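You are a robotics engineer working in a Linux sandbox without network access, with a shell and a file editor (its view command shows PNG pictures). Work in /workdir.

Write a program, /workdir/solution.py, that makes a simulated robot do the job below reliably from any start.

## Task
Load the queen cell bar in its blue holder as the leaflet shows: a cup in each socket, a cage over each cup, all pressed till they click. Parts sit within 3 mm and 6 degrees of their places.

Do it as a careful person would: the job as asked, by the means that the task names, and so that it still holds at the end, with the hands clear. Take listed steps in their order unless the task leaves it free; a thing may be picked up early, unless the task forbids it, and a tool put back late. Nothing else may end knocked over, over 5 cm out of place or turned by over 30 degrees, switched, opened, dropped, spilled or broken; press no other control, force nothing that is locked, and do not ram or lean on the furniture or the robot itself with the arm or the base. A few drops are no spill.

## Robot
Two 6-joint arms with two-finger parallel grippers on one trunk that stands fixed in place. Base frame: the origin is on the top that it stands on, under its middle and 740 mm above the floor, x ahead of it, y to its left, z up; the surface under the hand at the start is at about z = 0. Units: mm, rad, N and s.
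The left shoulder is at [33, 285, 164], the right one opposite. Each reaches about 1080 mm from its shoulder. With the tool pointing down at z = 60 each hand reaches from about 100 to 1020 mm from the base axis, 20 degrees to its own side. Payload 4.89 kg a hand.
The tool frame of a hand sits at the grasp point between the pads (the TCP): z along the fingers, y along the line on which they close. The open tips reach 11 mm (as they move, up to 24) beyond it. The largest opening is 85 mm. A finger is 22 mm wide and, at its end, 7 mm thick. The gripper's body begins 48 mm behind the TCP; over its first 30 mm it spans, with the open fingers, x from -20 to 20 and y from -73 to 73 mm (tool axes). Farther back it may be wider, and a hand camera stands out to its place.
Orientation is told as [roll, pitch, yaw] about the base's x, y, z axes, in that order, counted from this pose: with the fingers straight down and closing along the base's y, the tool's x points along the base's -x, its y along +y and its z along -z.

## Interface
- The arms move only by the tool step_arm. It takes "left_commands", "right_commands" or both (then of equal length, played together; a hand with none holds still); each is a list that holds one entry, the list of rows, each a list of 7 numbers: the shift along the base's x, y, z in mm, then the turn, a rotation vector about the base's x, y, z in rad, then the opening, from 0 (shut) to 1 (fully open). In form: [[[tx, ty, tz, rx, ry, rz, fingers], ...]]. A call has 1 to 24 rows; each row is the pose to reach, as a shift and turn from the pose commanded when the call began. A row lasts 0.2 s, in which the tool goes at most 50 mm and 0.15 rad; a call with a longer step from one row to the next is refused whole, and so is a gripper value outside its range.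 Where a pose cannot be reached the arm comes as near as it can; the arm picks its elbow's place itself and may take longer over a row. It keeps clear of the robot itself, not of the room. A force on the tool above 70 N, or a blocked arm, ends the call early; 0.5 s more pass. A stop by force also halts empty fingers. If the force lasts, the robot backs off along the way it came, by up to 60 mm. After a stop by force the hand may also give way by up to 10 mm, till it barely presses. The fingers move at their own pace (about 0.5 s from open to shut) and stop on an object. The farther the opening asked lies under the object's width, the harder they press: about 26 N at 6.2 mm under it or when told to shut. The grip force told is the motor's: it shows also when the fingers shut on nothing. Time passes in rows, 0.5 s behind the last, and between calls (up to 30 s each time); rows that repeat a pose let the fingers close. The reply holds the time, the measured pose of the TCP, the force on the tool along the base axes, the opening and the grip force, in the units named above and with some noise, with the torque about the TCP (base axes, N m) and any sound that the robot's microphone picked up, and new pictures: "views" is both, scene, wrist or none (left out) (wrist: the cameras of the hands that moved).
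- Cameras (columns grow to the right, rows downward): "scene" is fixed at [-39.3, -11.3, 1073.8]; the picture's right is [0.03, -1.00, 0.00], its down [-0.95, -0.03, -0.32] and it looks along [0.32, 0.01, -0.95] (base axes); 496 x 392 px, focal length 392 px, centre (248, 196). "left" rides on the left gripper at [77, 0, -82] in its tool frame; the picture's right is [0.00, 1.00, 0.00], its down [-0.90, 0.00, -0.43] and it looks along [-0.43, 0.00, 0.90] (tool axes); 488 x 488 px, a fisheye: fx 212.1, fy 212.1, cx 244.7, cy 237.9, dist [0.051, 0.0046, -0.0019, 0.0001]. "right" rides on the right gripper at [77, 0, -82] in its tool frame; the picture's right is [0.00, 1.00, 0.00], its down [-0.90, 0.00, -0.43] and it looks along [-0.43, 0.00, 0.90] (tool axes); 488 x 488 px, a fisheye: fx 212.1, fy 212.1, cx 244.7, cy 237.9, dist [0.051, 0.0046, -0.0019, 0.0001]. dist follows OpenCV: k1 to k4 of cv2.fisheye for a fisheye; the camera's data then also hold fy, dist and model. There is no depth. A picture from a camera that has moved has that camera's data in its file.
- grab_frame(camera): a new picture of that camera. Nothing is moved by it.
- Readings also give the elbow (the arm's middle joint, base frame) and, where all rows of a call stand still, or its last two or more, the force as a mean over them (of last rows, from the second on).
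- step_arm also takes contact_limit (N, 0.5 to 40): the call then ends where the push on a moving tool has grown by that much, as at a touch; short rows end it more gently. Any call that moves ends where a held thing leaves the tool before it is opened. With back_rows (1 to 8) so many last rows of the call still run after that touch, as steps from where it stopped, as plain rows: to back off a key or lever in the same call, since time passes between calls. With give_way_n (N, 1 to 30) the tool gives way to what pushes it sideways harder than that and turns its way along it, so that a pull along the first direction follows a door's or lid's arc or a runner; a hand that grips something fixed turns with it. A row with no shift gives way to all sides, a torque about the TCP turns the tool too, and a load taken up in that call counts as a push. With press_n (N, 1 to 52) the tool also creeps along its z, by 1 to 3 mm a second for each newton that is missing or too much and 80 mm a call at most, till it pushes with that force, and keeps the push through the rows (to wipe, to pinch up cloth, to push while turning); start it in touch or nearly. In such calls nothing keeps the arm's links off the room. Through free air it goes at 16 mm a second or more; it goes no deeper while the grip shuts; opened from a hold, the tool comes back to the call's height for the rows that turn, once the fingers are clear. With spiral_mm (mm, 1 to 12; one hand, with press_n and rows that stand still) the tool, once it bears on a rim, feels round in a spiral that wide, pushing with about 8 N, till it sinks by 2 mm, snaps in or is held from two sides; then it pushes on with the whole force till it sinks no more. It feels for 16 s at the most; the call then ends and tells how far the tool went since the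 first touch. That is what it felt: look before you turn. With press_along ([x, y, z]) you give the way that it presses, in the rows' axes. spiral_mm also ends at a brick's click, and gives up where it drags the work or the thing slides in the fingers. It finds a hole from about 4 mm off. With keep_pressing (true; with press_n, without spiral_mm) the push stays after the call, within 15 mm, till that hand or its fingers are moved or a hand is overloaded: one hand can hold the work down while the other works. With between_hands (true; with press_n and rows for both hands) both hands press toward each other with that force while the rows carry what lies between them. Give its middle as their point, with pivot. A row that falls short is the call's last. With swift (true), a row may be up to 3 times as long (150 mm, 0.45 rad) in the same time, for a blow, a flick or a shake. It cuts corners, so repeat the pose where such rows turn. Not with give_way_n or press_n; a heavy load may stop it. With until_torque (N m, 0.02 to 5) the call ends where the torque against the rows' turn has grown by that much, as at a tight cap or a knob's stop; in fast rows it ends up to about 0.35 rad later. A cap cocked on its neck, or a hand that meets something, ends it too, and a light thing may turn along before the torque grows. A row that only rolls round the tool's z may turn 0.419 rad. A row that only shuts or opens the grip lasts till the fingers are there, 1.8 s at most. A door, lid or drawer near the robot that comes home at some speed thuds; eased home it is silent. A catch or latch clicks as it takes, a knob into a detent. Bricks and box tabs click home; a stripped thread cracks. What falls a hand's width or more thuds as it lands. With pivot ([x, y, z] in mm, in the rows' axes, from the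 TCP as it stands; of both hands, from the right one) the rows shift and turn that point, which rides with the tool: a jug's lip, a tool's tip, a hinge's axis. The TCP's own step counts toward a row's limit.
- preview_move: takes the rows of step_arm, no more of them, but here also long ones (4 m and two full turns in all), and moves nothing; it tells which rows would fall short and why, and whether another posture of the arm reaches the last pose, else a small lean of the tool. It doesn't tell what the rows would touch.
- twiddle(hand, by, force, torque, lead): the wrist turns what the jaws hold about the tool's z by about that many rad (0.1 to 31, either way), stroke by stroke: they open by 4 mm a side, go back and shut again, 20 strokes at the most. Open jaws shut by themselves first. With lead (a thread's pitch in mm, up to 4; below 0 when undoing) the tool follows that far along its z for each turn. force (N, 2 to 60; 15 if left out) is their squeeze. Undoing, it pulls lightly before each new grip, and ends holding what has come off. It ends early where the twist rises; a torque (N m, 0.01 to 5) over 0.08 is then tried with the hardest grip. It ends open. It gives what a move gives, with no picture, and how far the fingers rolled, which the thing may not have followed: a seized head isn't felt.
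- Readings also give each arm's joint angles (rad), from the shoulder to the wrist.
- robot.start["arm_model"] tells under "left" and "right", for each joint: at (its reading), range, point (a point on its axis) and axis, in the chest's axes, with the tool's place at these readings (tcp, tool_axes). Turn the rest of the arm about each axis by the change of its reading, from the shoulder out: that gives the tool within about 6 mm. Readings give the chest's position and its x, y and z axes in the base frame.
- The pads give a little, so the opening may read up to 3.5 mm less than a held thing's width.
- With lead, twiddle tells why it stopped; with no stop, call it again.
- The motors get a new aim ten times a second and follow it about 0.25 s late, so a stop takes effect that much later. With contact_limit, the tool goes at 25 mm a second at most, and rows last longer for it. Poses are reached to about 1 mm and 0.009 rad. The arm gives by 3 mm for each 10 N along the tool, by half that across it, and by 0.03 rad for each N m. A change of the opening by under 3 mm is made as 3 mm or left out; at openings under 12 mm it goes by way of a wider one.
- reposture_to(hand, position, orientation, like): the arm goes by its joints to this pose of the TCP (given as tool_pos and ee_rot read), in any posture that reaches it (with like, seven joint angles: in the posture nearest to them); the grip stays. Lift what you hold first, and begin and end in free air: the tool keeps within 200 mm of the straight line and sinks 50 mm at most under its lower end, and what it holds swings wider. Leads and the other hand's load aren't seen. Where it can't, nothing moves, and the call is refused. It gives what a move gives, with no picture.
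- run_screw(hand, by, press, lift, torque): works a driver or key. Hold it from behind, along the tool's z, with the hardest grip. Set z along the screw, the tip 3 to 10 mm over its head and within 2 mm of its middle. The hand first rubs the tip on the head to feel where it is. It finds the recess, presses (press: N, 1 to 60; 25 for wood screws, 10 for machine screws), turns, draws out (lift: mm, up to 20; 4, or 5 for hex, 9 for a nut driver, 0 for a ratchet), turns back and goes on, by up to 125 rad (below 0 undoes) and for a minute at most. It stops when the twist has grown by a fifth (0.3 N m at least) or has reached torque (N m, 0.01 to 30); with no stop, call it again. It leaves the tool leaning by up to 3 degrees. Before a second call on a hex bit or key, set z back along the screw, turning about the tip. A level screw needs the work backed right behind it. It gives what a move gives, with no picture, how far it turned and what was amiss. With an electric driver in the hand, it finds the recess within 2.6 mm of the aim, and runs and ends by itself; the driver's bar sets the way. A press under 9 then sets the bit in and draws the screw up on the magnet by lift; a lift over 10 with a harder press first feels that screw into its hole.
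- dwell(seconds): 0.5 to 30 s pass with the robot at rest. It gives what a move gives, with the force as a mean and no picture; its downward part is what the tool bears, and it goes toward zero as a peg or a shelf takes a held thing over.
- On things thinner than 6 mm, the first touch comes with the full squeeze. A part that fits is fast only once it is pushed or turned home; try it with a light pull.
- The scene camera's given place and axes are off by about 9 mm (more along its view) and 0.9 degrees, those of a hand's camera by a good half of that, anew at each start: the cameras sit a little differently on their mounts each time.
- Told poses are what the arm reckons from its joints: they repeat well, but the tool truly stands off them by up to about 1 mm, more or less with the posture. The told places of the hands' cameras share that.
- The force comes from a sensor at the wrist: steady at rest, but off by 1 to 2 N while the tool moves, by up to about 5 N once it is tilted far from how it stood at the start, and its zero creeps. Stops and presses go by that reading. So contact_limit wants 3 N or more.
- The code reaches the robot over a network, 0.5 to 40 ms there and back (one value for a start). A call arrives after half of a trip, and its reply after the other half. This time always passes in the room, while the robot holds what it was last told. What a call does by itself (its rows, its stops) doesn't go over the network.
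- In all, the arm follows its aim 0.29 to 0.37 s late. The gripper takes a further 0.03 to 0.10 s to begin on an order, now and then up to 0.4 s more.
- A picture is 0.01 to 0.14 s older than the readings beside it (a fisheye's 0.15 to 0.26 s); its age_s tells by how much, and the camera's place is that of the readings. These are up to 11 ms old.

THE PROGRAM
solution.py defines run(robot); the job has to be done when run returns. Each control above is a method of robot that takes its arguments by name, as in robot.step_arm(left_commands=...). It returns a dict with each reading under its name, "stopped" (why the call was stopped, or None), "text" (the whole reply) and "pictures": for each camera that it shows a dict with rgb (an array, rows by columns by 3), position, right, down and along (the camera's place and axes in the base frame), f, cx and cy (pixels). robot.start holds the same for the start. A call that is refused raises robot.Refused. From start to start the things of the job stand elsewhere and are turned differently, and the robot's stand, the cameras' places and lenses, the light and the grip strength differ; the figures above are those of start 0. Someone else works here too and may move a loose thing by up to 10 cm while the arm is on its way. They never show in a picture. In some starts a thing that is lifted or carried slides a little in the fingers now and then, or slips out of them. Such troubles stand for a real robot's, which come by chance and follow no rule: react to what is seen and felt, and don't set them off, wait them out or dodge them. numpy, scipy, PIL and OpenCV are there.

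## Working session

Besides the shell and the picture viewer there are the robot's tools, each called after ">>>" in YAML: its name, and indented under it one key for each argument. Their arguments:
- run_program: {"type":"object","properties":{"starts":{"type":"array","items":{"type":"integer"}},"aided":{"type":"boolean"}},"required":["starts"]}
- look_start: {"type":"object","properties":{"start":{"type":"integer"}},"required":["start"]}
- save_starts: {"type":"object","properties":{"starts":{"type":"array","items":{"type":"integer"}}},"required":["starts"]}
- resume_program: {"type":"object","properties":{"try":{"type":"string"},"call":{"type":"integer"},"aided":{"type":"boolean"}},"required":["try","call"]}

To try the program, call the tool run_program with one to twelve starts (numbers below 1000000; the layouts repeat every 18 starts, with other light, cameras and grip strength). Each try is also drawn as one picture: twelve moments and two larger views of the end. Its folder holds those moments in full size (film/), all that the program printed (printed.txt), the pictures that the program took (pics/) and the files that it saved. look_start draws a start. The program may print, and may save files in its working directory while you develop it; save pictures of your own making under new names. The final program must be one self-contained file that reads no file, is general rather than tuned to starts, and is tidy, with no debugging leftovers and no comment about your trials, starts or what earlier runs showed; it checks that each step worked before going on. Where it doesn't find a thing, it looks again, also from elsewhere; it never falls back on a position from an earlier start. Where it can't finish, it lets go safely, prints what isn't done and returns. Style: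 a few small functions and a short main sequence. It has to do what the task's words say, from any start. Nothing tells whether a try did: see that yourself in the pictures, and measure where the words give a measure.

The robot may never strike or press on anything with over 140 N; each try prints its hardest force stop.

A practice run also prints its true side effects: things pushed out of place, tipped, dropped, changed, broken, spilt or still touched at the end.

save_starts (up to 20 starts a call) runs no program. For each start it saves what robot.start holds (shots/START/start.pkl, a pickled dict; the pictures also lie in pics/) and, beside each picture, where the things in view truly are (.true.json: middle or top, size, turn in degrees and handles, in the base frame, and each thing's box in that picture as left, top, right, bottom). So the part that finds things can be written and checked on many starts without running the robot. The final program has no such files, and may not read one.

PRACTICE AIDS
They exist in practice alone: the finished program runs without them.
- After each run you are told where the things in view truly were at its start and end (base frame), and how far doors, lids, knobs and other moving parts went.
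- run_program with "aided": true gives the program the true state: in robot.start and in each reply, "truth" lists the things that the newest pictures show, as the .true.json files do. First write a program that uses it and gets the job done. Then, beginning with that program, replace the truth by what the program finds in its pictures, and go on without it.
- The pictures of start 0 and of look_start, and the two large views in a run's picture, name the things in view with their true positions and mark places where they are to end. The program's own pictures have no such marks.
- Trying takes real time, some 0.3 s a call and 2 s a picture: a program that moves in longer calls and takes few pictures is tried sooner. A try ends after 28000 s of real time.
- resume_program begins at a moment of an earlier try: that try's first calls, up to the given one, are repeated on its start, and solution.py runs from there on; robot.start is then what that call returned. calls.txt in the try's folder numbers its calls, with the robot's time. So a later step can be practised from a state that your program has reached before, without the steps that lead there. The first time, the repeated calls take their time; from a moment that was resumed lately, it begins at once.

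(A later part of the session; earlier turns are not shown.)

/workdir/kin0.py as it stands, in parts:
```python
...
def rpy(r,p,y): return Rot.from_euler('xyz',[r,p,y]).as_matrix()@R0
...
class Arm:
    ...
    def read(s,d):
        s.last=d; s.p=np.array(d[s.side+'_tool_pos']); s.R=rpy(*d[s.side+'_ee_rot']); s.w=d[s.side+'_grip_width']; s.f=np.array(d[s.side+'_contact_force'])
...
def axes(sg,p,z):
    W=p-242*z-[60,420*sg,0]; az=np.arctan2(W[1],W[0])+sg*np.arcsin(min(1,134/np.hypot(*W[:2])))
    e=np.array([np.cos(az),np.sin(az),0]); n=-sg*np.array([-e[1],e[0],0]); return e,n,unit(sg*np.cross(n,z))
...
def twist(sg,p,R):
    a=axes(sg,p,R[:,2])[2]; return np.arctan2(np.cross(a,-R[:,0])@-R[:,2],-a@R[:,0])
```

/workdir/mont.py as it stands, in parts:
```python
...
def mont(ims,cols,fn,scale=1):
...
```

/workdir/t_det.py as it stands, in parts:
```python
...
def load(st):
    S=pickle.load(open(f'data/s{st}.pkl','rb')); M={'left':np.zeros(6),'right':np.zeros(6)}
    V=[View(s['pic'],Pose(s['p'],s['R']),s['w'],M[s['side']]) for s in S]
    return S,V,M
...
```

```bash
cd /workdir && cat src/b_see.py
```

```text
# ---------------------------------------------------------------- pictures and outline fitting

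class View:
    """One picture of a hand camera. `mount` is that hand's array of camera mounting errors."""

    def __init__(self, picture, tool, opening, mount):
        self.lens, self.tool, self.mount = picture, tool, mount
        rgb = picture["rgb"].astype(np.float32)
        row, column = np.indices(rgb.shape[:2])
        side = abs(column - picture["cx"])
        between_fingers = (side < opening * 0.9 - 8) & (row < 375)
        self.clear = (np.hypot(side, row - picture["cy"]) < 232) & ((row < 268) | between_fingers)
        top, low = rgb.max(2), rgb.min(2)
        grey = self.clear & (top - low < 0.25 * top) & (top > 40) & (top < 245)
        cast = np.median(rgb[grey] / top[grey][:, None], 0) if grey.any() else np.ones(3)
        balanced = rgb * (cast.mean() / cast).astype(np.float32)
        glare = ramp(low, 215, 250)[..., None]
        self.rgb = np.minimum(balanced * (1 - glare) + rgb * glare, 255)

    def camera(self, mount=None):
        mount = self.mount if mount is None else mount
        return self.tool * Pose(CAMERA_PLACE + mount[:3], CAMERA_AXES @ turn(mount[3:]))

    def project(self, points, mount=None):
        x, y, z = np.moveaxis(self.camera(mount).inverse()(points), -1, 0)
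        radius = np.hypot(x, y) + 1e-9
        angle, lens = np.arctan2(radius, z), self.lens
        scale = angle * np.polyval([*lens["dist"][::-1], 1], angle ** 2) / radius
        return np.stack([lens["f"] * scale * x + lens["cx"], lens["fy"] * scale * y + lens["cy"]], -1)

    def shows(self, pixels):
        return sample(self.clear.astype(np.float32), pixels) > 0.9


def sample(image, pixels):
    grid = pixels.reshape(len(pixels), -1, 2).astype(np.float32)
    values = cv2.remap(image, grid[..., 0], grid[..., 1], cv2.INTER_CUBIC)
    return values.reshape(pixels.shape[:-1] + image.shape[2:])


def box_outline(box, eye, top_only=False):
    """Points and tangents on the edges of a box that bound it as seen from the eye."""
    corners, points, tangents = np.array(box, float), [], []
    faces_eye = np.array([eye < corners[0], eye > corners[1]])
    for along, (a, b) in enumerate(((1, 2), (0, 2), (0, 1))):
        for i, j in itertools.product((0, 1), (0, 1)):
            if faces_eye[i, a] != faces_eye[j, b] and (not top_only or (b, j) == (2, 1)):
                for place in np.arange(corners[0, along] + 2.5, corners[1, along] - 2, 5):
                    points.append(np.zeros(3))
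                    points[-1][[along, a, b]] = place, corners[i, a], corners[j, b]
                    tangents.append(np.eye(3)[along])
    return np.reshape(points, (-1, 3)), np.reshape(tangents, (-1, 3))


def turned_outline(profile, eye, colour_change=None):
    """Points and tangents on the visible outline of a body turned about z."""
    profile = np.array(profile, float)
    angles = np.linspace(0, 2 * np.pi, 36, endpoint=False)
    outward = np.array([heading(a) for a in angles])
    facing = [(h1 - h0) * (outward @ eye - r0) > (r1 - r0) * (eye[2] - h0)
              for (h0, r0), (h1, r1) in zip(profile, profile[1:])]
    points, tangents = [], []
    for i, (height, radius) in enumerate(profile[1:-1]):
        seen = facing[i] | facing[i + 1] if height == colour_change else facing[i] ^ facing[i + 1]
        points += list(outward[seen] * radius + UP * height)
        tangents += list(np.cross(UP, outward[seen]))
        length = profile[i + 2, 0] - height
        if length > 3 and radius < np.hypot(*eye[:2]):
            for side in (-1, 1):
                rim = radius * heading(np.arctan2(eye[1], eye[0]) + side * np.arccos(radius / np.hypot(*eye[:2])))
                points += [rim + UP * (height + h) for h in np.arange(1, length - 0.5, 2)]
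                tangents += [UP] * (len(points) - len(tangents))
    points, tangents = np.array(points), np.array(tangents)
    rays = points[:, None] + unit(eye - points)[:, None] * np.arange(1.0, 20, 1.5)[:, None]
    solid = np.interp(rays[..., 2], profile[:, 0] + np.arange(len(profile)) * 1e-6, profile[:, 1])
    visible = (np.hypot(rays[..., 0], rays[..., 1]) > solid - 0.2).all(1)
    return points[visible], tangents[visible]


def joined(outlines):
    return tuple(np.vstack(column) for column in zip(*outlines))


def holder_outline(eye):
    return joined([box_outline(PLATE, eye, top_only=True)] + [box_outline(box, eye) for box in SUPPORTS])


def bar_outline(eye):
    flange = ((12, 0), (12, 13.5), (FLANGE_TOP, 13.5), (FLANGE_TOP, 11), (SOCKET_TOP - 1, 11), (SOCKET_TOP - 1, 0))
    outlines = [box_outline(BAR, eye, top_only=True)]
    for socket in SOCKETS:
        points, tangents = turned_outline(flange, eye - socket)
        on_wood = points[:, 2] <= FLANGE_TOP
        outlines.append((points[on_wood] + socket, tangents[on_wood]))
    return joined(outlines)


def find_edges(view, image, pose, outline, reach):
    """For each outline point in view, the strongest edge within `reach` pixels across it."""
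    points, tangents = outline(pose.inverse()(view.camera().pos))
    pixels = view.project(pose(points))
    normals = unit(view.project(pose(points + 0.1 * tangents)) - pixels)[:, ::-1] * [-1, 1]
    steps = np.arange(-reach - 1.5, reach + 1.6, 0.25)
    lines = sample(image, pixels[:, None] + steps[:, None] * normals[:, None]).reshape(len(points), len(steps), -1)
    slope = 4 * np.linalg.norm(ndimage.gaussian_filter1d(lines, 2, axis=1, order=1), axis=2)
    peak = (slope[:, 1:-1] >= slope[:, :-2]) & (slope[:, 1:-1] > slope[:, 2:]) & (abs(steps[1:-1]) <= reach)
    merit = slope[:, 1:-1] * peak * np.exp(-(steps[1:-1] / reach) ** 2)
    best, index = merit.argmax(1) + 1, np.arange(len(points))
    before, at, after = (slope[index, best + k] for k in (-1, 0, 1))
    offset = steps[best] + 0.125 * (before - after) / np.minimum(before - 2 * at + after, -1e-6)
    shown = view.shows(pixels)
    found = shown & (merit.max(1) > 0) & (at > 9)
    return points[found], (pixels + offset[:, None] * normals)[found], normals[found], shown.sum()


def fit(pose, outline, views, images, freedom, reaches=(6, 3, 2), mount=None):
    """Lay a model's outline on the pictures' edges; returns its pose and the share of the outline that matches.

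    `freedom` is the expected error: shift along the base's axes (mm), turn about the thing's own (rad).
    With `mount`, the camera's mounting errors are fitted too and written into that array.
    """
    spread = np.array([*freedom, *([5, 5, 5, 0.01, 0.01, 0.01] if mount is not None else [])])
    guess = np.zeros(len(spread))

    def moved(x):
        return Pose(pose.pos + x[:3] * spread[:3], pose.rot @ turn(x[3:6] * spread[3:6]))

    def misses(x):
        trial = None if mount is None else x[6:] * spread[6:]
        return np.concatenate([((view.project(moved(x)(points), trial) - pixels) * normals).sum(1)
                               for view, (points, pixels, normals, _) in zip(views, edges)])

    for reach in reaches:
        edges = [find_edges(view, image, moved(guess), outline, reach) for view, image in zip(views, images)]
        for _ in range(3):
            miss = misses(guess)
            slopes = np.column_stack([(misses(guess + step) - miss) * 100 for step in np.eye(len(guess)) / 100])
            weighted = slopes.T / (1 + (miss * 3 / reach) ** 2) / 2
            guess = guess - np.linalg.solve(weighted @ slopes + np.eye(len(guess)), weighted @ miss + guess)
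        if mount is not None:
            mount[:] = guess[6:] * spread[6:]
    return moved(guess), (abs(misses(guess)) < 1).sum() / max(sum(edge[3] for edge in edges), 20)


def fit_part(part, views, freedom, reaches=(6, 3, 2)):
    kind, images = part.kind, [view.rgb for view in views]
    if kind is CAGE:
        sizes = [int(750 / np.linalg.norm(view.camera().pos - part.middle)) | 1 for view in views]
        images = [cv2.morphologyEx(image, cv2.MORPH_CLOSE, np.ones((n, n))) for image, n in zip(images, sizes)]
    middle = Pose(UP * kind.length / 2, np.eye(3))

    def outline(eye):
        points, tangents = turned_outline(kind.profile, eye + middle.pos, kind.colour_change)
        return points - middle.pos, tangents

    pose, match = fit(part.pose * middle, outline, views, images, freedom, reaches)
    return Part(kind, pose * middle.inverse()), match


# ---------------------------------------------------------------- finding things on the table

class Plan:
    """A view redrawn from above on a square grid, as maps (0 to 1) of the colours that matter."""

    def __init__(self, view, centre, half, cell, height=14.0):
        xs, ys = (centre[i] + np.arange(-half[i], half[i], cell) for i in (0, 1))
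        self.cell, self.points = cell, np.stack(np.broadcast_arrays(xs[:, None], ys[None], height), -1)
        pixels, eye = view.project(self.points), view.camera().pos
        self.slant = gap(self.points, eye) / (eye[2] - height)
        self.shown = view.shows(pixels) & (self.slant < 1.2)
        rgb = np.clip(sample(view.rgb, pixels), 1, 255)
        hue, saturation, value = np.moveaxis(cv2.cvtColor(rgb, cv2.COLOR_RGB2HSV), -1, 0)
        pale = self.shown & (saturation < 0.25)
        table = np.percentile(value[pale], 40) if pale.any() else 128
        level = cv2.medianBlur(np.where(pale, value, table).astype(np.uint8), int(95 / cell) | 1).astype(np.float32)
        coloured = self.shown * ramp(saturation, 0.3, 0.45) * ramp(value, 35, 60)
        unstained = self.shown * ramp(saturation, 0.38, 0.28) * ~((hue > 150) & (hue < 270) & (saturation > 0.15))
        self.value = value
        self.blue = self.shown * ((hue > 175) & (hue < 245)) * ramp(saturation, 0.15, 0.3)
        self.yellow = coloured * ramp(hue, 35, 41) * (hue < 75)
        self.brown = self.shown * ramp(saturation, 0.2, 0.4) * ((hue < 36) | (hue > 340)) * ramp(value, 25, 45)
        self.wood = self.shown * ramp(saturation, 0.22, 0.34) * (hue > 10) * (hue < np.where(value > 235, 60, 38))
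        self.cream = unstained * ramp(value, level + 5, level + 10 + 0.5 * np.minimum(level, 245 - level).clip(0))
        self.paper = unstained * ramp(value, table * 1.05, min(table * 1.5, (table + 255) / 2 + 5))


def patch(cell, angle, size, inside, outside=None):
    """Filter for the mean over the `inside` boxes less that over the rest of the `outside` box.

    Boxes are (from, to, half width) along the heading `angle`.
    """
    steps = np.arange(-(size // cell), size // cell + 1) * cell
    along = steps[:, None] * np.cos(angle) + steps[None] * np.sin(angle)
    across = abs(steps[None] * np.cos(angle) - steps[:, None] * np.sin(angle))

    def cover(start, end, half):
        return ramp(np.minimum(np.minimum(along - start, end - along), half - across), -cell / 2, cell / 2)

    inner = np.max([cover(*box) for box in inside], 0)
    weights = inner / inner.sum()
    if outside:
        outer = (cover(*outside) - np.max([cover(a - 2, b + 2, half + 2) for a, b, half in inside], 0)).clip(0)
        weights -= outer / outer.sum()
    return weights.astype(np.float32)


def respond(image, kernel):
    return cv2.filter2D(image.astype(np.float32), -1, kernel, borderType=cv2.BORDER_CONSTANT)


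def likeness(kind, plan, angle):
    """How much each place looks like the middle of a part that lies with its top towards this heading."""
    if kind is CUP:
        body = respond(plan.cream, patch(plan.cell, angle, 28, [(-9, 8, 7.5), (-15, -9, 5)], (-22, 16, 15)))
        return body * (0.4 + 0.6 * respond(plan.brown, patch(plan.cell, angle, 28, [(10, 16, 4)])))
    mesh = ndimage.grey_closing(plan.yellow, int(5 / plan.cell) | 1)
    tube = respond(mesh, patch(plan.cell, angle, 50, [(-34, 28, 11)], (-44, 38, 17)))
    return tube * (0.7 + 0.3 * respond(plan.cream, patch(plan.cell, angle, 50, [(31, 36, 10)])))


def overlaps(part, other):
    """Whether the middle of a part lies where another part is, as seen from above."""
    local = abs((part.middle - other.middle) * [1, 1, 0] @ other.pose.rot)
    return local[1] < other.kind.radius + 3 and local[2] < other.kind.length / 2 + 5


def lying_parts(view, slant=0.85):
    """The cups and cages that lie below a view."""
    eye = view.camera().pos
    half = (eye[2] - 14) * slant + 45
    plan, parts = Plan(view, eye, (half, half), 1.5), []
    angles = np.radians(np.arange(0, 360, 10))
    for kind in (CAGE, CUP):
        scores = np.array([likeness(kind, plan, angle) for angle in angles])
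        best = scores.max(0) * (plan.slant < slant)
        while best.max() > 0.4:
            cell = np.unravel_index(best.argmax(), best.shape)
            rough = lying(kind, plan.points[cell], heading(angles[scores[:, cell[0], cell[1]].argmax()]))
            part, match = fit_part(rough, [view], (3, 3, 3, 0.1, 0.05, 0.01), (4, 2))
            whole = view.shows(view.project(part.pose([0 * UP, UP * kind.length]))).all()
            sure = match > 0.4 if kind is CAGE else match > 0.7 and match * best[cell] > 0.48
            if whole and sure and not any(overlaps(part, other) for other in parts):
                parts.append(part)
            local = abs((plan.points - rough.middle) @ rough.pose.rot)
            best[(local[..., 1] < kind.radius * 1.6) & (local[..., 2] < kind.length * 0.7)] = 0
    return parts


class Mosaic:
    """The colour maps of several views, each place taken from the view that looks most steeply down on it."""

    def __init__(self, views, height=12.0):
        plans = [Plan(view, (330, 50), (330, 650), 2.0, height) for view in views]
        slants = np.array([np.where(plan.shown, plan.slant, 9) for plan in plans])
        self.cell, self.points, choice = 2.0, plans[0].points, slants.argmin(0)[None]
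        for name in ("blue", "wood", "cream", "paper", "value", "shown"):
            setattr(self, name, np.take_along_axis(np.array([getattr(plan, name) for plan in plans]), choice, 0)[0])

    def rectangles(self, mask, closing, opening):
        """The connected patches of a mask as (pose, width, length), largest first."""
        mask = mask.astype(np.uint8)
        for operation, size in ((cv2.MORPH_CLOSE, closing), (cv2.MORPH_OPEN, opening)):
            disc = cv2.getStructuringElement(cv2.MORPH_ELLIPSE, (int(size / self.cell) | 1,) * 2)
            mask = cv2.morphologyEx(mask, operation, disc)
        labels, count = ndimage.label(mask)
        found = []
        for label in range(1, count + 1):
            (x, y), (a, b), angle = cv2.minAreaRect(self.points[labels == label][:, :2].astype(np.float32))
            yaw = (angle + (90 if a > b else 0) + 90) % 180 - 90
            found.append((flat_pose(x, y, np.radians(yaw)), min(a, b) + self.cell, max(a, b) + self.cell))
        return sorted(found, key=lambda item: -item[1] * item[2])

    def best_match(self, score, angles):
        scores = np.array([score(angle) for angle in angles])
        index, row, column = np.unravel_index(scores.argmax(), scores.shape)
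        return flat_pose(*self.points[row, column, :2], angles[index]), scores.max()


def find_holder(mosaic):
    for pose, width, length in mosaic.rectangles(mosaic.blue > 0.5, 40, 30):
        if abs(width - 90) < 25 and abs(length - 300) < 35:
            return pose
    return None


def find_bar(mosaic):
    """The bar is a cream strip with five dark sockets in a row."""
    def score(angle):
        wood = [(y - 7, y + 7, 15) for y in (-112, -67.5, -22.5, 22.5, 67.5, 112)]
        sockets = patch(mosaic.cell, angle + np.pi / 2, 136, [(s[1] - 10, s[1] + 10, 10) for s in SOCKETS])
        around = patch(mosaic.cell, angle + np.pi / 2, 136, [(-120, 120, 18)], (-134, 134, 28))
        return respond(mosaic.cream, patch(mosaic.cell, angle + np.pi / 2, 136, wood) - sockets + around) / 1.6

    pose, match = mosaic.best_match(score, np.radians(np.arange(-90, 90, 3)))
    return pose if match > 0.5 else None


def find_leaflet(mosaic):
    """The middle of the leaflet's lower edge; the sheet rises along this pose's x."""
    def score(angle):
        return respond(mosaic.paper, patch(mosaic.cell, angle, 216, [(0, 12, 210)], (-14, 12, 214)))

    pose, match = mosaic.best_match(score, np.radians(np.arange(-45, 46, 1.5)))
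    return pose if match > 0.5 else None


def find_woodwork(mosaic, holder):
    """The racks and other wooden things that stand about, as blocks."""
    blocks, wood = [], mosaic.wood * (abs(holder.inverse()(mosaic.points))[..., :2] > [45, 150]).any(-1)
    while True:
        pose, match = mosaic.best_match(
            lambda angle: respond(wood, patch(mosaic.cell, angle, 104, [(-55, 55, 75)], (-65, 65, 85))),
            np.radians(np.arange(-90, 90, 2)))
        if match < 0.6:
            break
        blocks += rack_blocks(mosaic, pose)
        wood = wood * (abs(pose.inverse()(mosaic.points))[..., :2] > [65, 85]).any(-1)
    others = [found for found in mosaic.rectangles(wood > 0.5, 30, 36) if found[2] > 90]
    return blocks + [Block(pose, width / 2 + 5, length / 2 + 25, 45) for pose, width, length in others]


def rack_blocks(mosaic, pose):
    """A rack is a thick board with five dark holes, or a thin one with five pegs, in rows of three and two."""
    def around(spots, radius):
        return [mosaic.value[gap(mosaic.points, spot) < radius] for spot in spots]

    layouts = [pose(np.array(RACK_SPOTS) * [flip, 1, 1]) for flip in (1, -1)]
    spots = max(layouts, key=lambda spots: np.median([np.std(values) for values in around(spots, 15)]))
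    darkness = np.median([near.min() / np.median(far) for near, far in zip(around(spots, 5), around(spots, 15))])
    if darkness < 0.7:
        return [Block(pose, 55, 75, 20)]
    return [Block(pose, 55, 75, 10)] + [Block(flat_pose(*spot[:2], 0), 11, 11, 22, 11) for spot in spots]
```

```bash
cd /workdir && cat lib0.py kin0.py t_det.py mont.py summ.py
```

```text
import numpy as np, pickle
from scipy.spatial.transform import Rotation as Rot
R0=np.diag([-1.,1,-1])
def rpy(r,p,y): return Rot.from_euler('xyz',[r,p,y]).as_matrix()@R0
SH=[]
class Arm:
    def __init__(s,robot,side):
        s.r=robot; s.side=side; s.read(robot.start); s.g=min(1,robot.start[side+'_grip_width']/85)
    def read(s,d):
        s.last=d; s.p=np.array(d[s.side+'_tool_pos']); s.R=rpy(*d[s.side+'_ee_rot']); s.w=d[s.side+'_grip_width']; s.f=np.array(d[s.side+'_contact_force'])
    def rows(s,rows,**kw):
        out=s.r.step_arm(**{s.side+'_commands':[[[float(x) for x in r] for r in rows]]},**kw); s.read(out)
        ex=[l for l in out['text'].split('\n') if not (l.startswith(('left_','right_','time','chest','left joints','right joints')))]
        if ex or out['stopped']: print('   !!',out['stopped'],ex)
        return out
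    def go(s,p,R=None,g=None,v=45,w=0.14,hold=0,**kw):
        p=np.array(p,float); R=s.R if R is None else R; g=s.g if g is None else g
        for _ in range(3):
            d=p-s.p; rv=Rot.from_matrix(R@s.R.T).as_rotvec()
            n=int(max(1,np.ceil(np.linalg.norm(d)/v),np.ceil(np.linalg.norm(rv)/w)))
            m=min(n,24-hold)
            rows=[[*(d*(i+1)/n),*(rv*(i+1)/n),g] for i in range(m)]
            out=s.rows(rows+rows[-1:]*hold,**kw); s.g=g
            if out['stopped'] or m==n: return out
    def shot(s,tag=''):
        o=s.r.grab_frame(camera=s.side)
        SH.append(dict(tag=tag,side=s.side,pic=o['pictures'][s.side],p=s.p.copy(),R=s.R.copy(),w=s.w,q=s.last[s.side+'_joint angles'],truth=o.get('truth')))
        pickle.dump(SH,open('shots.pkl','wb'))
        return SH[-1]
def camR(yaw,tilt):
    """camera looks down tilted by tilt toward heading yaw"""
    return Rot.from_euler('z',yaw).as_matrix()@rpy(0,0.4445-tilt,0)
def view(A,target,dist,yaw,tilt,tag='',g=None):
    R=camR(yaw,tilt); al=R@np.array([-0.43,0,0.903]); c=np.array(target)-al*dist
    p=c-R@np.array([77,0,-82.])
    A.go(p,R,g=g,hold=2); print(tag,np.round(p),A.p); return A.shot(tag)
import numpy as np, pickle
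from scipy.spatial.transform import Rotation as Rot
R0=np.diag([-1.,1,-1])
def rpy(r,p,y): return Rot.from_euler('xyz',[r,p,y]).as_matrix()@R0
SH=[]
class Arm:
    def __init__(s,robot,side):
        s.r=robot; s.side=side; s.read(robot.start); s.g=min(1,robot.start[side+'_grip_width']/85)
    def read(s,d):
        s.last=d; s.p=np.array(d[s.side+'_tool_pos']); s.R=rpy(*d[s.side+'_ee_rot']); s.w=d[s.side+'_grip_width']; s.f=np.array(d[s.side+'_contact_force'])
    def rows(s,rows,**kw):
        out=s.r.step_arm(**{s.side+'_commands':[[[float(x) for x in r] for r in rows]]},**kw); s.read(out)
        ex=[l for l in out['text'].split('\n') if not (l.startswith(('left_','right_','time','chest','left joints','right joints')))]
        if ex or out['stopped']: print('   !!',out['stopped'],ex)
        return out
    def go(s,p,R=None,g=None,v=45,w=0.14,hold=0,**kw):
        p=np.array(p,float); R=s.R if R is None else R; g=s.g if g is None else g
        for _ in range(3):
            d=p-s.p; rv=Rot.from_matrix(R@s.R.T).as_rotvec()
            n=int(max(1,np.ceil(np.linalg.norm(d)/v),np.ceil(np.linalg.norm(rv)/w)))
            m=min(n,24-hold)
            rows=[[*(d*(i+1)/n),*(rv*(i+1)/n),g] for i in range(m)]
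            out=s.rows(rows+rows[-1:]*hold,**kw); s.g=g
            if out['stopped'] or m==n: return out
    def shot(s,tag=''):
        o=s.r.grab_frame(camera=s.side)
        SH.append(dict(tag=tag,side=s.side,pic=o['pictures'][s.side],p=s.p.copy(),R=s.R.copy(),w=s.w,q=s.last[s.side+'_joint angles'],truth=o.get('truth')))
        pickle.dump(SH,open('shots.pkl','wb'))
        return SH[-1]
def camR(yaw,tilt):
    """camera looks down tilted by tilt toward heading yaw"""
    return Rot.from_euler('z',yaw).as_matrix()@rpy(0,0.4445-tilt,0)
def view(A,target,dist,yaw,tilt,tag='',g=None):
    R=camR(yaw,tilt); al=R@np.array([-0.43,0,0.903]); c=np.array(target)-al*dist
    p=c-R@np.array([77,0,-82.])
    A.go(p,R,g=g,hold=2); print(tag,np.round(p),A.p); return A.shot(tag)
def unit(v): return np.asarray(v,float)/np.linalg.norm(v)
def axes(sg,p,z):
    W=p-242*z-[60,420*sg,0]; az=np.arctan2(W[1],W[0])+sg*np.arcsin(min(1,134/np.hypot(*W[:2])))
    e=np.array([np.cos(az),np.sin(az),0]); n=-sg*np.array([-e[1],e[0],0]); return e,n,unit(sg*np.cross(n,z))
def rot_of(sg,p,z,tw):
    a=axes(sg,p,z)[2]; x=Rot.from_rotvec(-z*tw).apply(-a); return np.c_[x,np.cross(z,x),z]
def twist(sg,p,R):
    a=axes(sg,p,R[:,2])[2]; return np.arctan2(np.cross(a,-R[:,0])@-R[:,2],-a@R[:,0])
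import pickle,json,sys,time,numpy as np,cv2
exec(open('src/a_base.py').read()+open('src/b_see.py').read())
from mont import mont
np.set_printoptions(precision=2,suppress=True,linewidth=170)
import re,glob
def truth(st):
    th={}
    for c in ['scene','left','right']:
        for t in json.load(open(f'shots/{st}/pics/000_{c}.true.json'))['things']: th[(t['name'],tuple(t['centre']))]=t
    return list(th.values())
def load(st):
    S=pickle.load(open(f'data/s{st}.pkl','rb')); M={'left':np.zeros(6),'right':np.zeros(6)}
    V=[View(s['pic'],Pose(s['p'],s['R']),s['w'],M[s['side']]) for s in S]
    return S,V,M
def calib(st,S,V,M):
    c=np.mean([S[8]['p'],S[10]['p']],0); out={}
    for side in M:
        vs=[v for v,s in zip(V,S) if s['side']==side and s['tag']=='holder']
        out[side]=fit(flat_pose(c[0]-3,c[1],0),holder_outline,vs,[v.rgb[...,2]-v.rgb[...,0] for v in vs],(10,10,.5,1e-3,1e-3,.05),(14,8,4,2,2),M[side])
    return out


if __name__=='__main__':
  rows=[]; crops=[]; maps=[]
  for st in map(int,sys.argv[1:]):
    S,V,M=load(st); h0=find_holder(Mosaic(V[:8])); o=calib(st,S,V,M)
    TT=truth(st); T=[t for t in TT if t['name'] in('roller cage','queen cell cup')]
    bar=[t for t in TT if t['name']=='cell bar'][0]; bp=flat_pose(*bar['centre'][:2],np.radians(bar['yaw']-90)).inverse()
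    lf=[t for t in TT if 'leaflet' in t['name']][0]; lp=flat_pose(*lf['centre'][:2],np.radians(lf['yaw']+90)).inverse()
    mo=Mosaic(V[:8]); b=find_bar(mo); l,lm=find_leaflet(mo); yaw=lambda p:round(np.degrees(np.arctan2(p.rot[1,0],p.rot[0,0])),1)
    print(st,'h',(h0.pos-o['left'][0].pos)[:2],'bar',(bp*b).pos[:2],yaw(bp*b),'leaf',(lp*l).pos[:2],yaw(lp*l),round(lm,2),'wood',[(*p.pos[:2].astype(int).tolist(),int(yaw(p)),int(w),int(L)) for p,w,L in mo.rectangles(mo.wood>.5,8,16) if w*L>2500])
    maps.append((np.dstack([mo.wood,mo.paper,mo.blue])*255).astype(np.uint8)[::-1,::-1])
    for v in V[:8]:
        for p in lying_parts(v):
            sc,m=p.q
            d=[gap(p.middle,t['centre']) if p.kind.name in t['name'] else 99 for t in T]
            l=abs(bp(p.middle)); 
            if l[0]<18 and l[1]<120: continue
            rows.append((p.kind is CUP,min(d)<14,sc,m,min(d)))
            if min(d)>=14:
                u,w=v.project(p.middle).astype(int); c=cv2.resize(np.pad(v.rgb,((30,30),(30,30),(0,0)))[w:w+60,u:u+60].astype(np.uint8),None,fx=2.5,fy=2.5)
                cv2.putText(c,'%s %d %.2f %.2f'%(p.kind.name[1],min(d),sc,m),(2,12),0,.45,(255,0,255),1); crops.append(c)
  r=np.array(rows,float)
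  for k in(1,0):
    for tp in(1,0):
        q=r[(r[:,0]==k)&(r[:,1]==tp)]
        if len(q): print('cup' if k else 'cage','TP' if tp else 'FP',len(q),'score',np.percentile(q[:,2],[0,10,50,100]),'match',np.percentile(q[:,3],[0,10,50,100]),'d',np.percentile(q[:,4],[50,90,100]))
  if crops: mont(crops[:40],10,'v/a.png')
  mont(maps,3,'v/b.png',0.7)
import numpy as np, cv2
from PIL import Image
def mont(ims,cols,fn,scale=1):
    h=max(i.shape[0] for i in ims); w=max(i.shape[1] for i in ims)
    rows=(len(ims)+cols-1)//cols
    out=np.zeros((rows*h,cols*w,3),np.uint8)
    for k,i in enumerate(ims):
        if i.ndim==2: i=np.dstack([i]*3)
        out[(k//cols)*h:(k//cols)*h+i.shape[0],(k%cols)*w:(k%cols)*w+i.shape[1]]=i
    if scale!=1: out=cv2.resize(out,None,fx=scale,fy=scale,interpolation=cv2.INTER_CUBIC if scale>1 else cv2.INTER_AREA)
    Image.fromarray(out).save(fn)
import json,pickle,glob,sys
import numpy as np
for s in map(int,sys.argv[1:]):
    th={}
    for c in ['scene','left','right']:
        for t in json.load(open(f'shots/{s}/pics/000_{c}.true.json'))['things']:
            th[(t['name'],tuple(t['centre']))]=t
    d=pickle.load(open(f'shots/{s}/start.pkl','rb'))
    print('==',s,'L',d['left_tool_pos'],'R',d['right_tool_pos'],'cam',d['pictures']['scene']['position'],d['pictures']['scene']['f'])
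    by={}
    for k,t in sorted(th.items()):
        by.setdefault(t['name'],[]).append('(%d,%d,%d|%d%s)'%(*t['centre'],t['yaw'],'' if t['tilt'] in(0,90) else ' t%d'%t['tilt']) + ('*UP' if t['tilt']==0 and t['name'] in('roller cage','queen cell cup') else ''))
    for n,v in by.items(): print('  ',n,' '.join(v))
```

```bash
cd /workdir && python summ.py $(seq 0 17) 2>&1 | cut -c1-260; ls runs | tail -30
```

```text
== 0 L [528.3, 190.0, 347.0] R [449.8, -334.6, 352.4] cam [ -39.3  -11.3 1073.8] 391.8
   cage rack (272,-208,11|-108)
   cell bar (156,237,12|88)
   cell bar leaflet (579,96,133|-93)
   cup rack (340,355,10|-90)
   queen cell cup (293,476,9|130) (300,105,21|-46) (326,260,9|-59) (415,297,9|-29) (430,204,9|94)
   roller cage (167,38,14|-125) (169,-257,14|-124) (173,-364,14|-123) (209,130,14|-30) (438,-222,14|58)
== 1 L [553.7, 88.2, 339.6] R [442.0, -402.1, 329.7] cam [ -19.6 -110.  1097.7] 361.9
   cage rack (371,-228,11|-83)
   cell bar (120,53,12|107)
   cell bar leaflet (586,-23,133|-96)
   cup rack (340,305,10|-90)
   queen cell cup (237,199,9|-54) (260,110,9|4) (320,31,21|93) (324,454,9|-94) (334,403,9|27)
   roller cage (144,-104,14|87) (335,-327,14|7) (389,-288,24|66) (414,-121,14|-81) (470,-42,14|164)
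== 2 L [549.7, 112.3, 304.5] R [467.5, -310.2, 330.2] cam [  12.6  -29.7 1080.7] 351.3
   cage rack (396,-209,11|-86)
   cell bar (242,42,12|-90)
   cell bar leaflet (582,40,133|-87)
   cup rack (367,325,10|-93)
   queen cell cup (169,216,9|-32) (255,208,9|110) (260,365,9|-110) (333,421,9|-136) (420,130,9|-62)
   roller cage (136,82,14|-52) (176,-98,14|-102) (312,-179,14|-62) (373,113,26|177) (469,-306,14|-102)
== 3 L [473.7, 26.7, 293.3] R [571.3, -474.3, 322.2] cam [  68.5  156.4 1087.2] 386.9
   cage rack (340,-225,11|-90)
   cell bar (134,-110,12|86)
   cell bar leaflet (608,96,133|-91)
   cup rack (340,305,10|-90)
   queen cell cup (180,111,9|49) (233,217,9|39) (253,42,9|15) (344,55,21|-116) (456,195,9|-166)
   roller cage (206,-74,14|-147) (341,-126,20|-89 t100) (355,-337,14|45) (444,-264,14|131) (451,-1,14|-6)
== 4 L [559.8, 29.0, 348.9] R [500.2, -461.7, 287.7] cam [-114.4 -160.  1096.7] 378.8
   cage rack (340,-225,11|-90)
   cell bar (103,-159,12|-77)
   cell bar leaflet (609,33,133|-93)
   queen cell cup (214,287,9|-78) (250,396,9|44) (422,320,9|76) (423,260,9|-54) (466,153,9|173)
   roller cage (243,-141,14|167) (273,-40,14|104) (423,10,14|179) (448,-304,14|101) (456,-238,14|32)
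== 5 L [474.3, 19.8, 301.1] R [463.3, -480.1, 354.1] cam [-113.1 -367.2 1429.6] 538.5
   cage rack (330,-224,11|-91)
   cell bar (136,42,12|-94)
   cell bar leaflet (599,40,133|-90)
   cup rack (340,305,10|-90)
   queen cell cup (185,252,9|-55) (223,353,9|63) (252,269,9|62) (302,13,21|95) (467,244,9|-150)
   roller cage (228,-250,14|-107) (233,-305,14|-162) (459,-212,14|-180) (459,-99,14|-121) (465,-273,14|23)
== 6 L [540.0, 151.1, 257.9] R [536.9, -359.9, 310.3] cam [-103.8  -99.  1085.2] 409.4
   cage rack (401,-274,11|-62)
   cell bar (135,-11,12|72)
   cell bar leaflet (602,8,133|-91)
   cup rack (340,305,10|-90)
   queen cell cup (156,180,9|-126) (391,409,9|29) (409,34,9|-164) (417,103,9|-5) (435,205,9|47)
   roller cage (192,10,14|138) (196,-224,14|-117) (290,57,26|149) (449,65,14|-80) (490,-205,14|6)
== 7 L [592.0, 285.7, 344.0] R [579.0, -318.4, 330.1] cam [  -2.  1007.9  375.8] 436.4
   cage rack (353,-216,11|-61)
   cell bar leaflet (558,32,133|-90)
   cup rack (351,336,10|-124)
   queen cell cup (208,452,9|134) (286,463,9|151) (292,106,21|-40) (404,152,9|109) (457,371,9|-95)
   roller cage (143,-143,14|39) (211,201,14|56) (380,40,14|152) (419,-308,14|153) (438,-68,14|-7)
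== 8 L [473.9, -27.1, 248.4] R [386.3, -456.1, 331.0] cam [  41.5  -82.8 1108. ] 388.9
   cage rack (303,-262,11|-74)
   cell bar (199,84,12|-96)
   cell bar leaflet (573,-60,133|-88)
   cup rack (290,305,10|-90)
   queen cell cup (117,81,9|143) (127,174,9|-163) (356,158,9|-46) (402,382,9|-178) (416,326,9|-151)
   roller cage (111,-26,14|153) (204,-192,14|-160) (265,-164,14|116) (381,-348,14|-140) (385,-208,14|15)
== 9 L [543.6, 139.9, 341.4] R [627.4, -354.7, 292.6] cam [   2.9 -114.  1065.3] 414.8
   cell bar (400,179,12|97)
   cell bar leaflet (560,-27,133|-90)
   cup rack (290,255,10|-90)
   queen cell cup (124,112,9|119) (149,58,9|-149) (149,259,9|163) (209,324,9|-74) (378,330,9|96)
   roller cage (212,-182,14|104) (260,9,26|-157) (269,-71,26|-1) (373,-36,14|-77) (415,-188,14|79)
== 10 L [560.6, -13.5, 328.7] R [445.0, -419.3, 289.2] cam [  19.9  -87.1 1006.2] 370.7
   cage rack (304,-169,11|-93)
   cell bar (144,59,12|-82)
   cell bar leaflet (532,69,133|-84)
   queen cell cup (127,215,9|27) (226,4,9|161) (296,78,21|6) (370,220,9|15) (373,84,9|-34)
   roller cage (174,-171,14|125) (175,-124,14|-4) (288,-311,14|1) (291,-276,14|-100) (421,2,14|169)
== 11 L [550.1, 109.8, 329.7] R [620.2, -489.2, 263.1] cam [ -28.2 -268.5 1134.4] 416.0
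   cell bar (151,-53,12|-90)
   cell bar leaflet (594,52,133|-90)
   cup rack (340,305,10|-90)
   queen cell cup (226,387,9|-87) (248,220,9|-60) (427,224,9|-105) (464,213,9|-105) (464,283,9|177)
   roller cage (246,40,14|-4) (268,-103,17|54 t96) (346,43,26|-15) (395,-330,14|-11) (418,-52,14|-129)
== 12 L [603.2, 137.2, 285.5] R [582.8, -460.2, 344.4] cam [  71.9 -103.  1139.1] 407.9
   cell bar (230,-232,12|-90)
   cell bar leaflet (616,-111,133|-92)
   cup rack (340,255,10|-90)
   queen cell cup (158,-46,9|2) (188,51,9|87) (260,340,9|176) (364,381,9|112) (418,73,9|-128)
   roller cage (226,195,14|127) (304,-82,26|152) (319,-7,26|-43) (358,-382,14|-166) (414,-72,20|127 t101)
== 13 L [546.3, 128.4, 256.9] R [475.4, -410.4, 257.1] cam [ -19.7 -135.8 1056.3] 447.4
   cage rack (290,-175,11|-90)
   cell bar (169,140,12|-114)
   cell bar leaflet (552,0,133|-93)
   cup rack (385,356,10|-88)
   queen cell cup (181,378,9|-132) (268,180,21|-138) (312,341,9|146) (312,380,9|-51) (353,170,9|-73)
   roller cage (187,-78,14|-138) (278,-276,19|-158 t100) (348,-170,24|95) (359,20,14|81) (398,-250,14|73)
== 14 L [529.2, 185.2, 311.4] R [565.2, -228.5, 317.2] cam [ -64.1   96.  1044.7] 347.0
   cage rack (340,-225,11|-90)
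   cell bar (110,102,12|-106)
   cell bar leaflet (605,165,133|-96)
   cup rack (340,305,10|-90)
   queen cell cup (245,277,9|38) (342,-36,21|-72) (400,36,9|0) (420,170,9|-22) (454,105,9|68)
   roller cage (202,34,14|-40) (242,75,14|-147) (438,-145,14|175) (459,-198,14|13) (470,-127,14|6)
== 15 L [475.0, 9.8, 273.8] R [462.6, -463.2, 269.7] cam [ -31.3   10.1 1041.3] 412.0
   cage rack (356,-313,11|-71)
   cell bar (188,25,12|-93)
   cell bar leaflet (555,10,133|-93)
   cup rack (290,255,10|-90)
   queen cell cup (117,111,9|-154) (149,220,9|36) (262,-33,21|6) (296,64,21|122) (374,239,9|79)
   roller cage (171,-184,14|-162) (176,-287,14|-47) (328,2,26|66) (402,-44,14|-129) (415,-400,19|0 t99)
== 16 L [559.9, 38.8, 313.3] R [520.2, -455.6, 272.5] cam [ 35.  859.1 375.7] 494.4
   cage rack (371,-202,11|-95)
   cell bar (173,160,12|-88)
   cell bar leaflet (543,136,133|-92)
   queen cell cup (184,360,9|12) (220,176,9|92) (363,196,9|-63) (398,148,9|-29)
   roller cage (177,-223,14|-168) (203,-93,14|83) (369,-238,24|51) (374,-309,19|-48 t99) (511,-293,14|-54)
== 17 L [558.2, 52.3, 354.0] R [589.8, -420.0, 268.3] cam [  31.1  -40.6 1150.6] 382.0
   cell bar (159,89,12|85)
   cell bar leaflet (607,142,133|-87)
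   queen cell cup (227,29,9|21) (228,338,9|-71) (288,415,9|57) (321,-43,21|157) (442,89,9|35)
   roller cage (239,-65,14|-62) (287,18,24|-112 t108) (311,-351,14|-44) (315,-298,19|-47 t100) (434,-111,14|173)
002_start1
003_start0
004_start0
005_start1
005_start10
005_start12
005_start13
005_start14
005_start15
005_start16
005_start17
005_start3
005_start9
006_start8
```

View /workdir/start0/pics/000_scene.png

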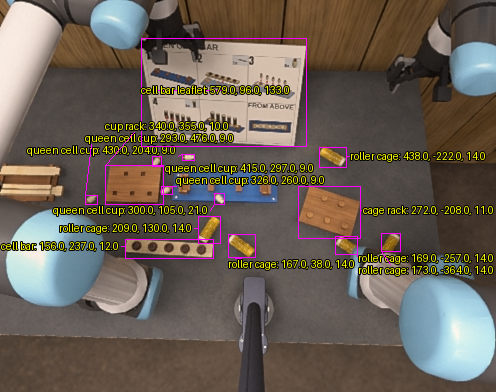

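```bash
cd /workdir && python - <<'E'
import pickle,numpy as np
np.set_printoptions(precision=2,suppress=True,linewidth=170)
d=pickle.load(open('shots/0/start.pkl','rb'))
print(d.keys())
for s in('left','right'):
    m=d['arm_model'][s]; print(s, {k:v for k,v in m.items() if k!='joints'})
    for j in m['joints']: print('  ',j)
exec(open('kin0.py').read())
for s,sg in(('left',1),('right',-1)):
    p=np.array(d[s+'_tool_pos']); R=rpy(*d[s+'_ee_rot']); print(axes(sg,p,R[:,2]),twist(sg,p,R))
E
ls runs/006_start8 runs/004_start0 runs/004_start0/film | head -50
```

```text
dict_keys(['stopped', 'text', 'time', 'left_tool_pos', 'left_ee_rot', 'left_contact_force', 'left_moment', 'left_grip_width', 'left_grip_force', 'left_joint angles', 'left_elbow', 'right_tool_pos', 'right_ee_rot', 'right_contact_force', 'right_moment', 'right_grip_width', 'right_grip_force', 'right_joint angles', 'right_elbow', 'chest position', 'chest axes', 'pictures', 'arm_model'])
left {'at': [0.19705, 0.02897, 0.0, 1.54182, 1.57062, 1.57097, 0.19827], 'range': [[-2.96706, 2.96706], [-1.65806, 1.95477], [0.0, 0.0], [0.03491, 2.86234], [-1.15192, 4.76475], [-2.96706, 2.96706], [-3.05433, 3.05433]], 'point': [[60.0, 420.0, 0.0], [33.0, 284.7, 0.0], [33.0, 284.7, 0.0], [70.7, 410.7, 424.9], [455.1, 334.0, 424.9], [430.2, 209.5, 424.9], [528.3, 189.9, 324.9]], 'axis': [[0.0, 0.0, -1.0], [0.1957, 0.9807, 0.0], [0.0, 0.0, 0.0], [0.1957, 0.9807, 0.0], [-0.1957, -0.9807, 0.0], [0.9807, -0.1957, 0.0], [-0.0001, -0.0001, 1.0]], 'slides': [False, False, False, False, False, False, False], 'tcp': [528.3, 189.9, 182.9], 'tool_axes': [[-1.0, -0.0013, -0.0001], [-0.0013, 1.0, 0.0001], [0.0001, 0.0001, -1.0]]}
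runs/004_start0:
calls.txt
film
film.png
pics
printed.txt
shots.pkl
solution.py

runs/004_start0/film:
00_0s.png
01_5s.png
02_17s.png
03_23s.png
04_32s.png
05_44s.png
06_50s.png
07_64s.png
08_70s.png
09_77s.png
10_93s.png
11_93s.png

runs/006_start8:
calls.txt
film
film.png
pics
prev.pkl
printed.txt
solution.pyTraceback (most recent call last):
  File "<stdin>", line 7, in <module>
KeyError: 'joints'
```

```bash
cd /workdir && python - <<'E'
from PIL import Image
import numpy as np,glob
from mont import mont
fs=sorted(glob.glob('runs/004_start0/film/*.png'))
print(Image.open(fs[0]).size)
mont([np.array(Image.open(f).convert('RGB')) for f in (fs[3],fs[7])],2,'v/a.png')
E
```

```text
(640, 400)
```

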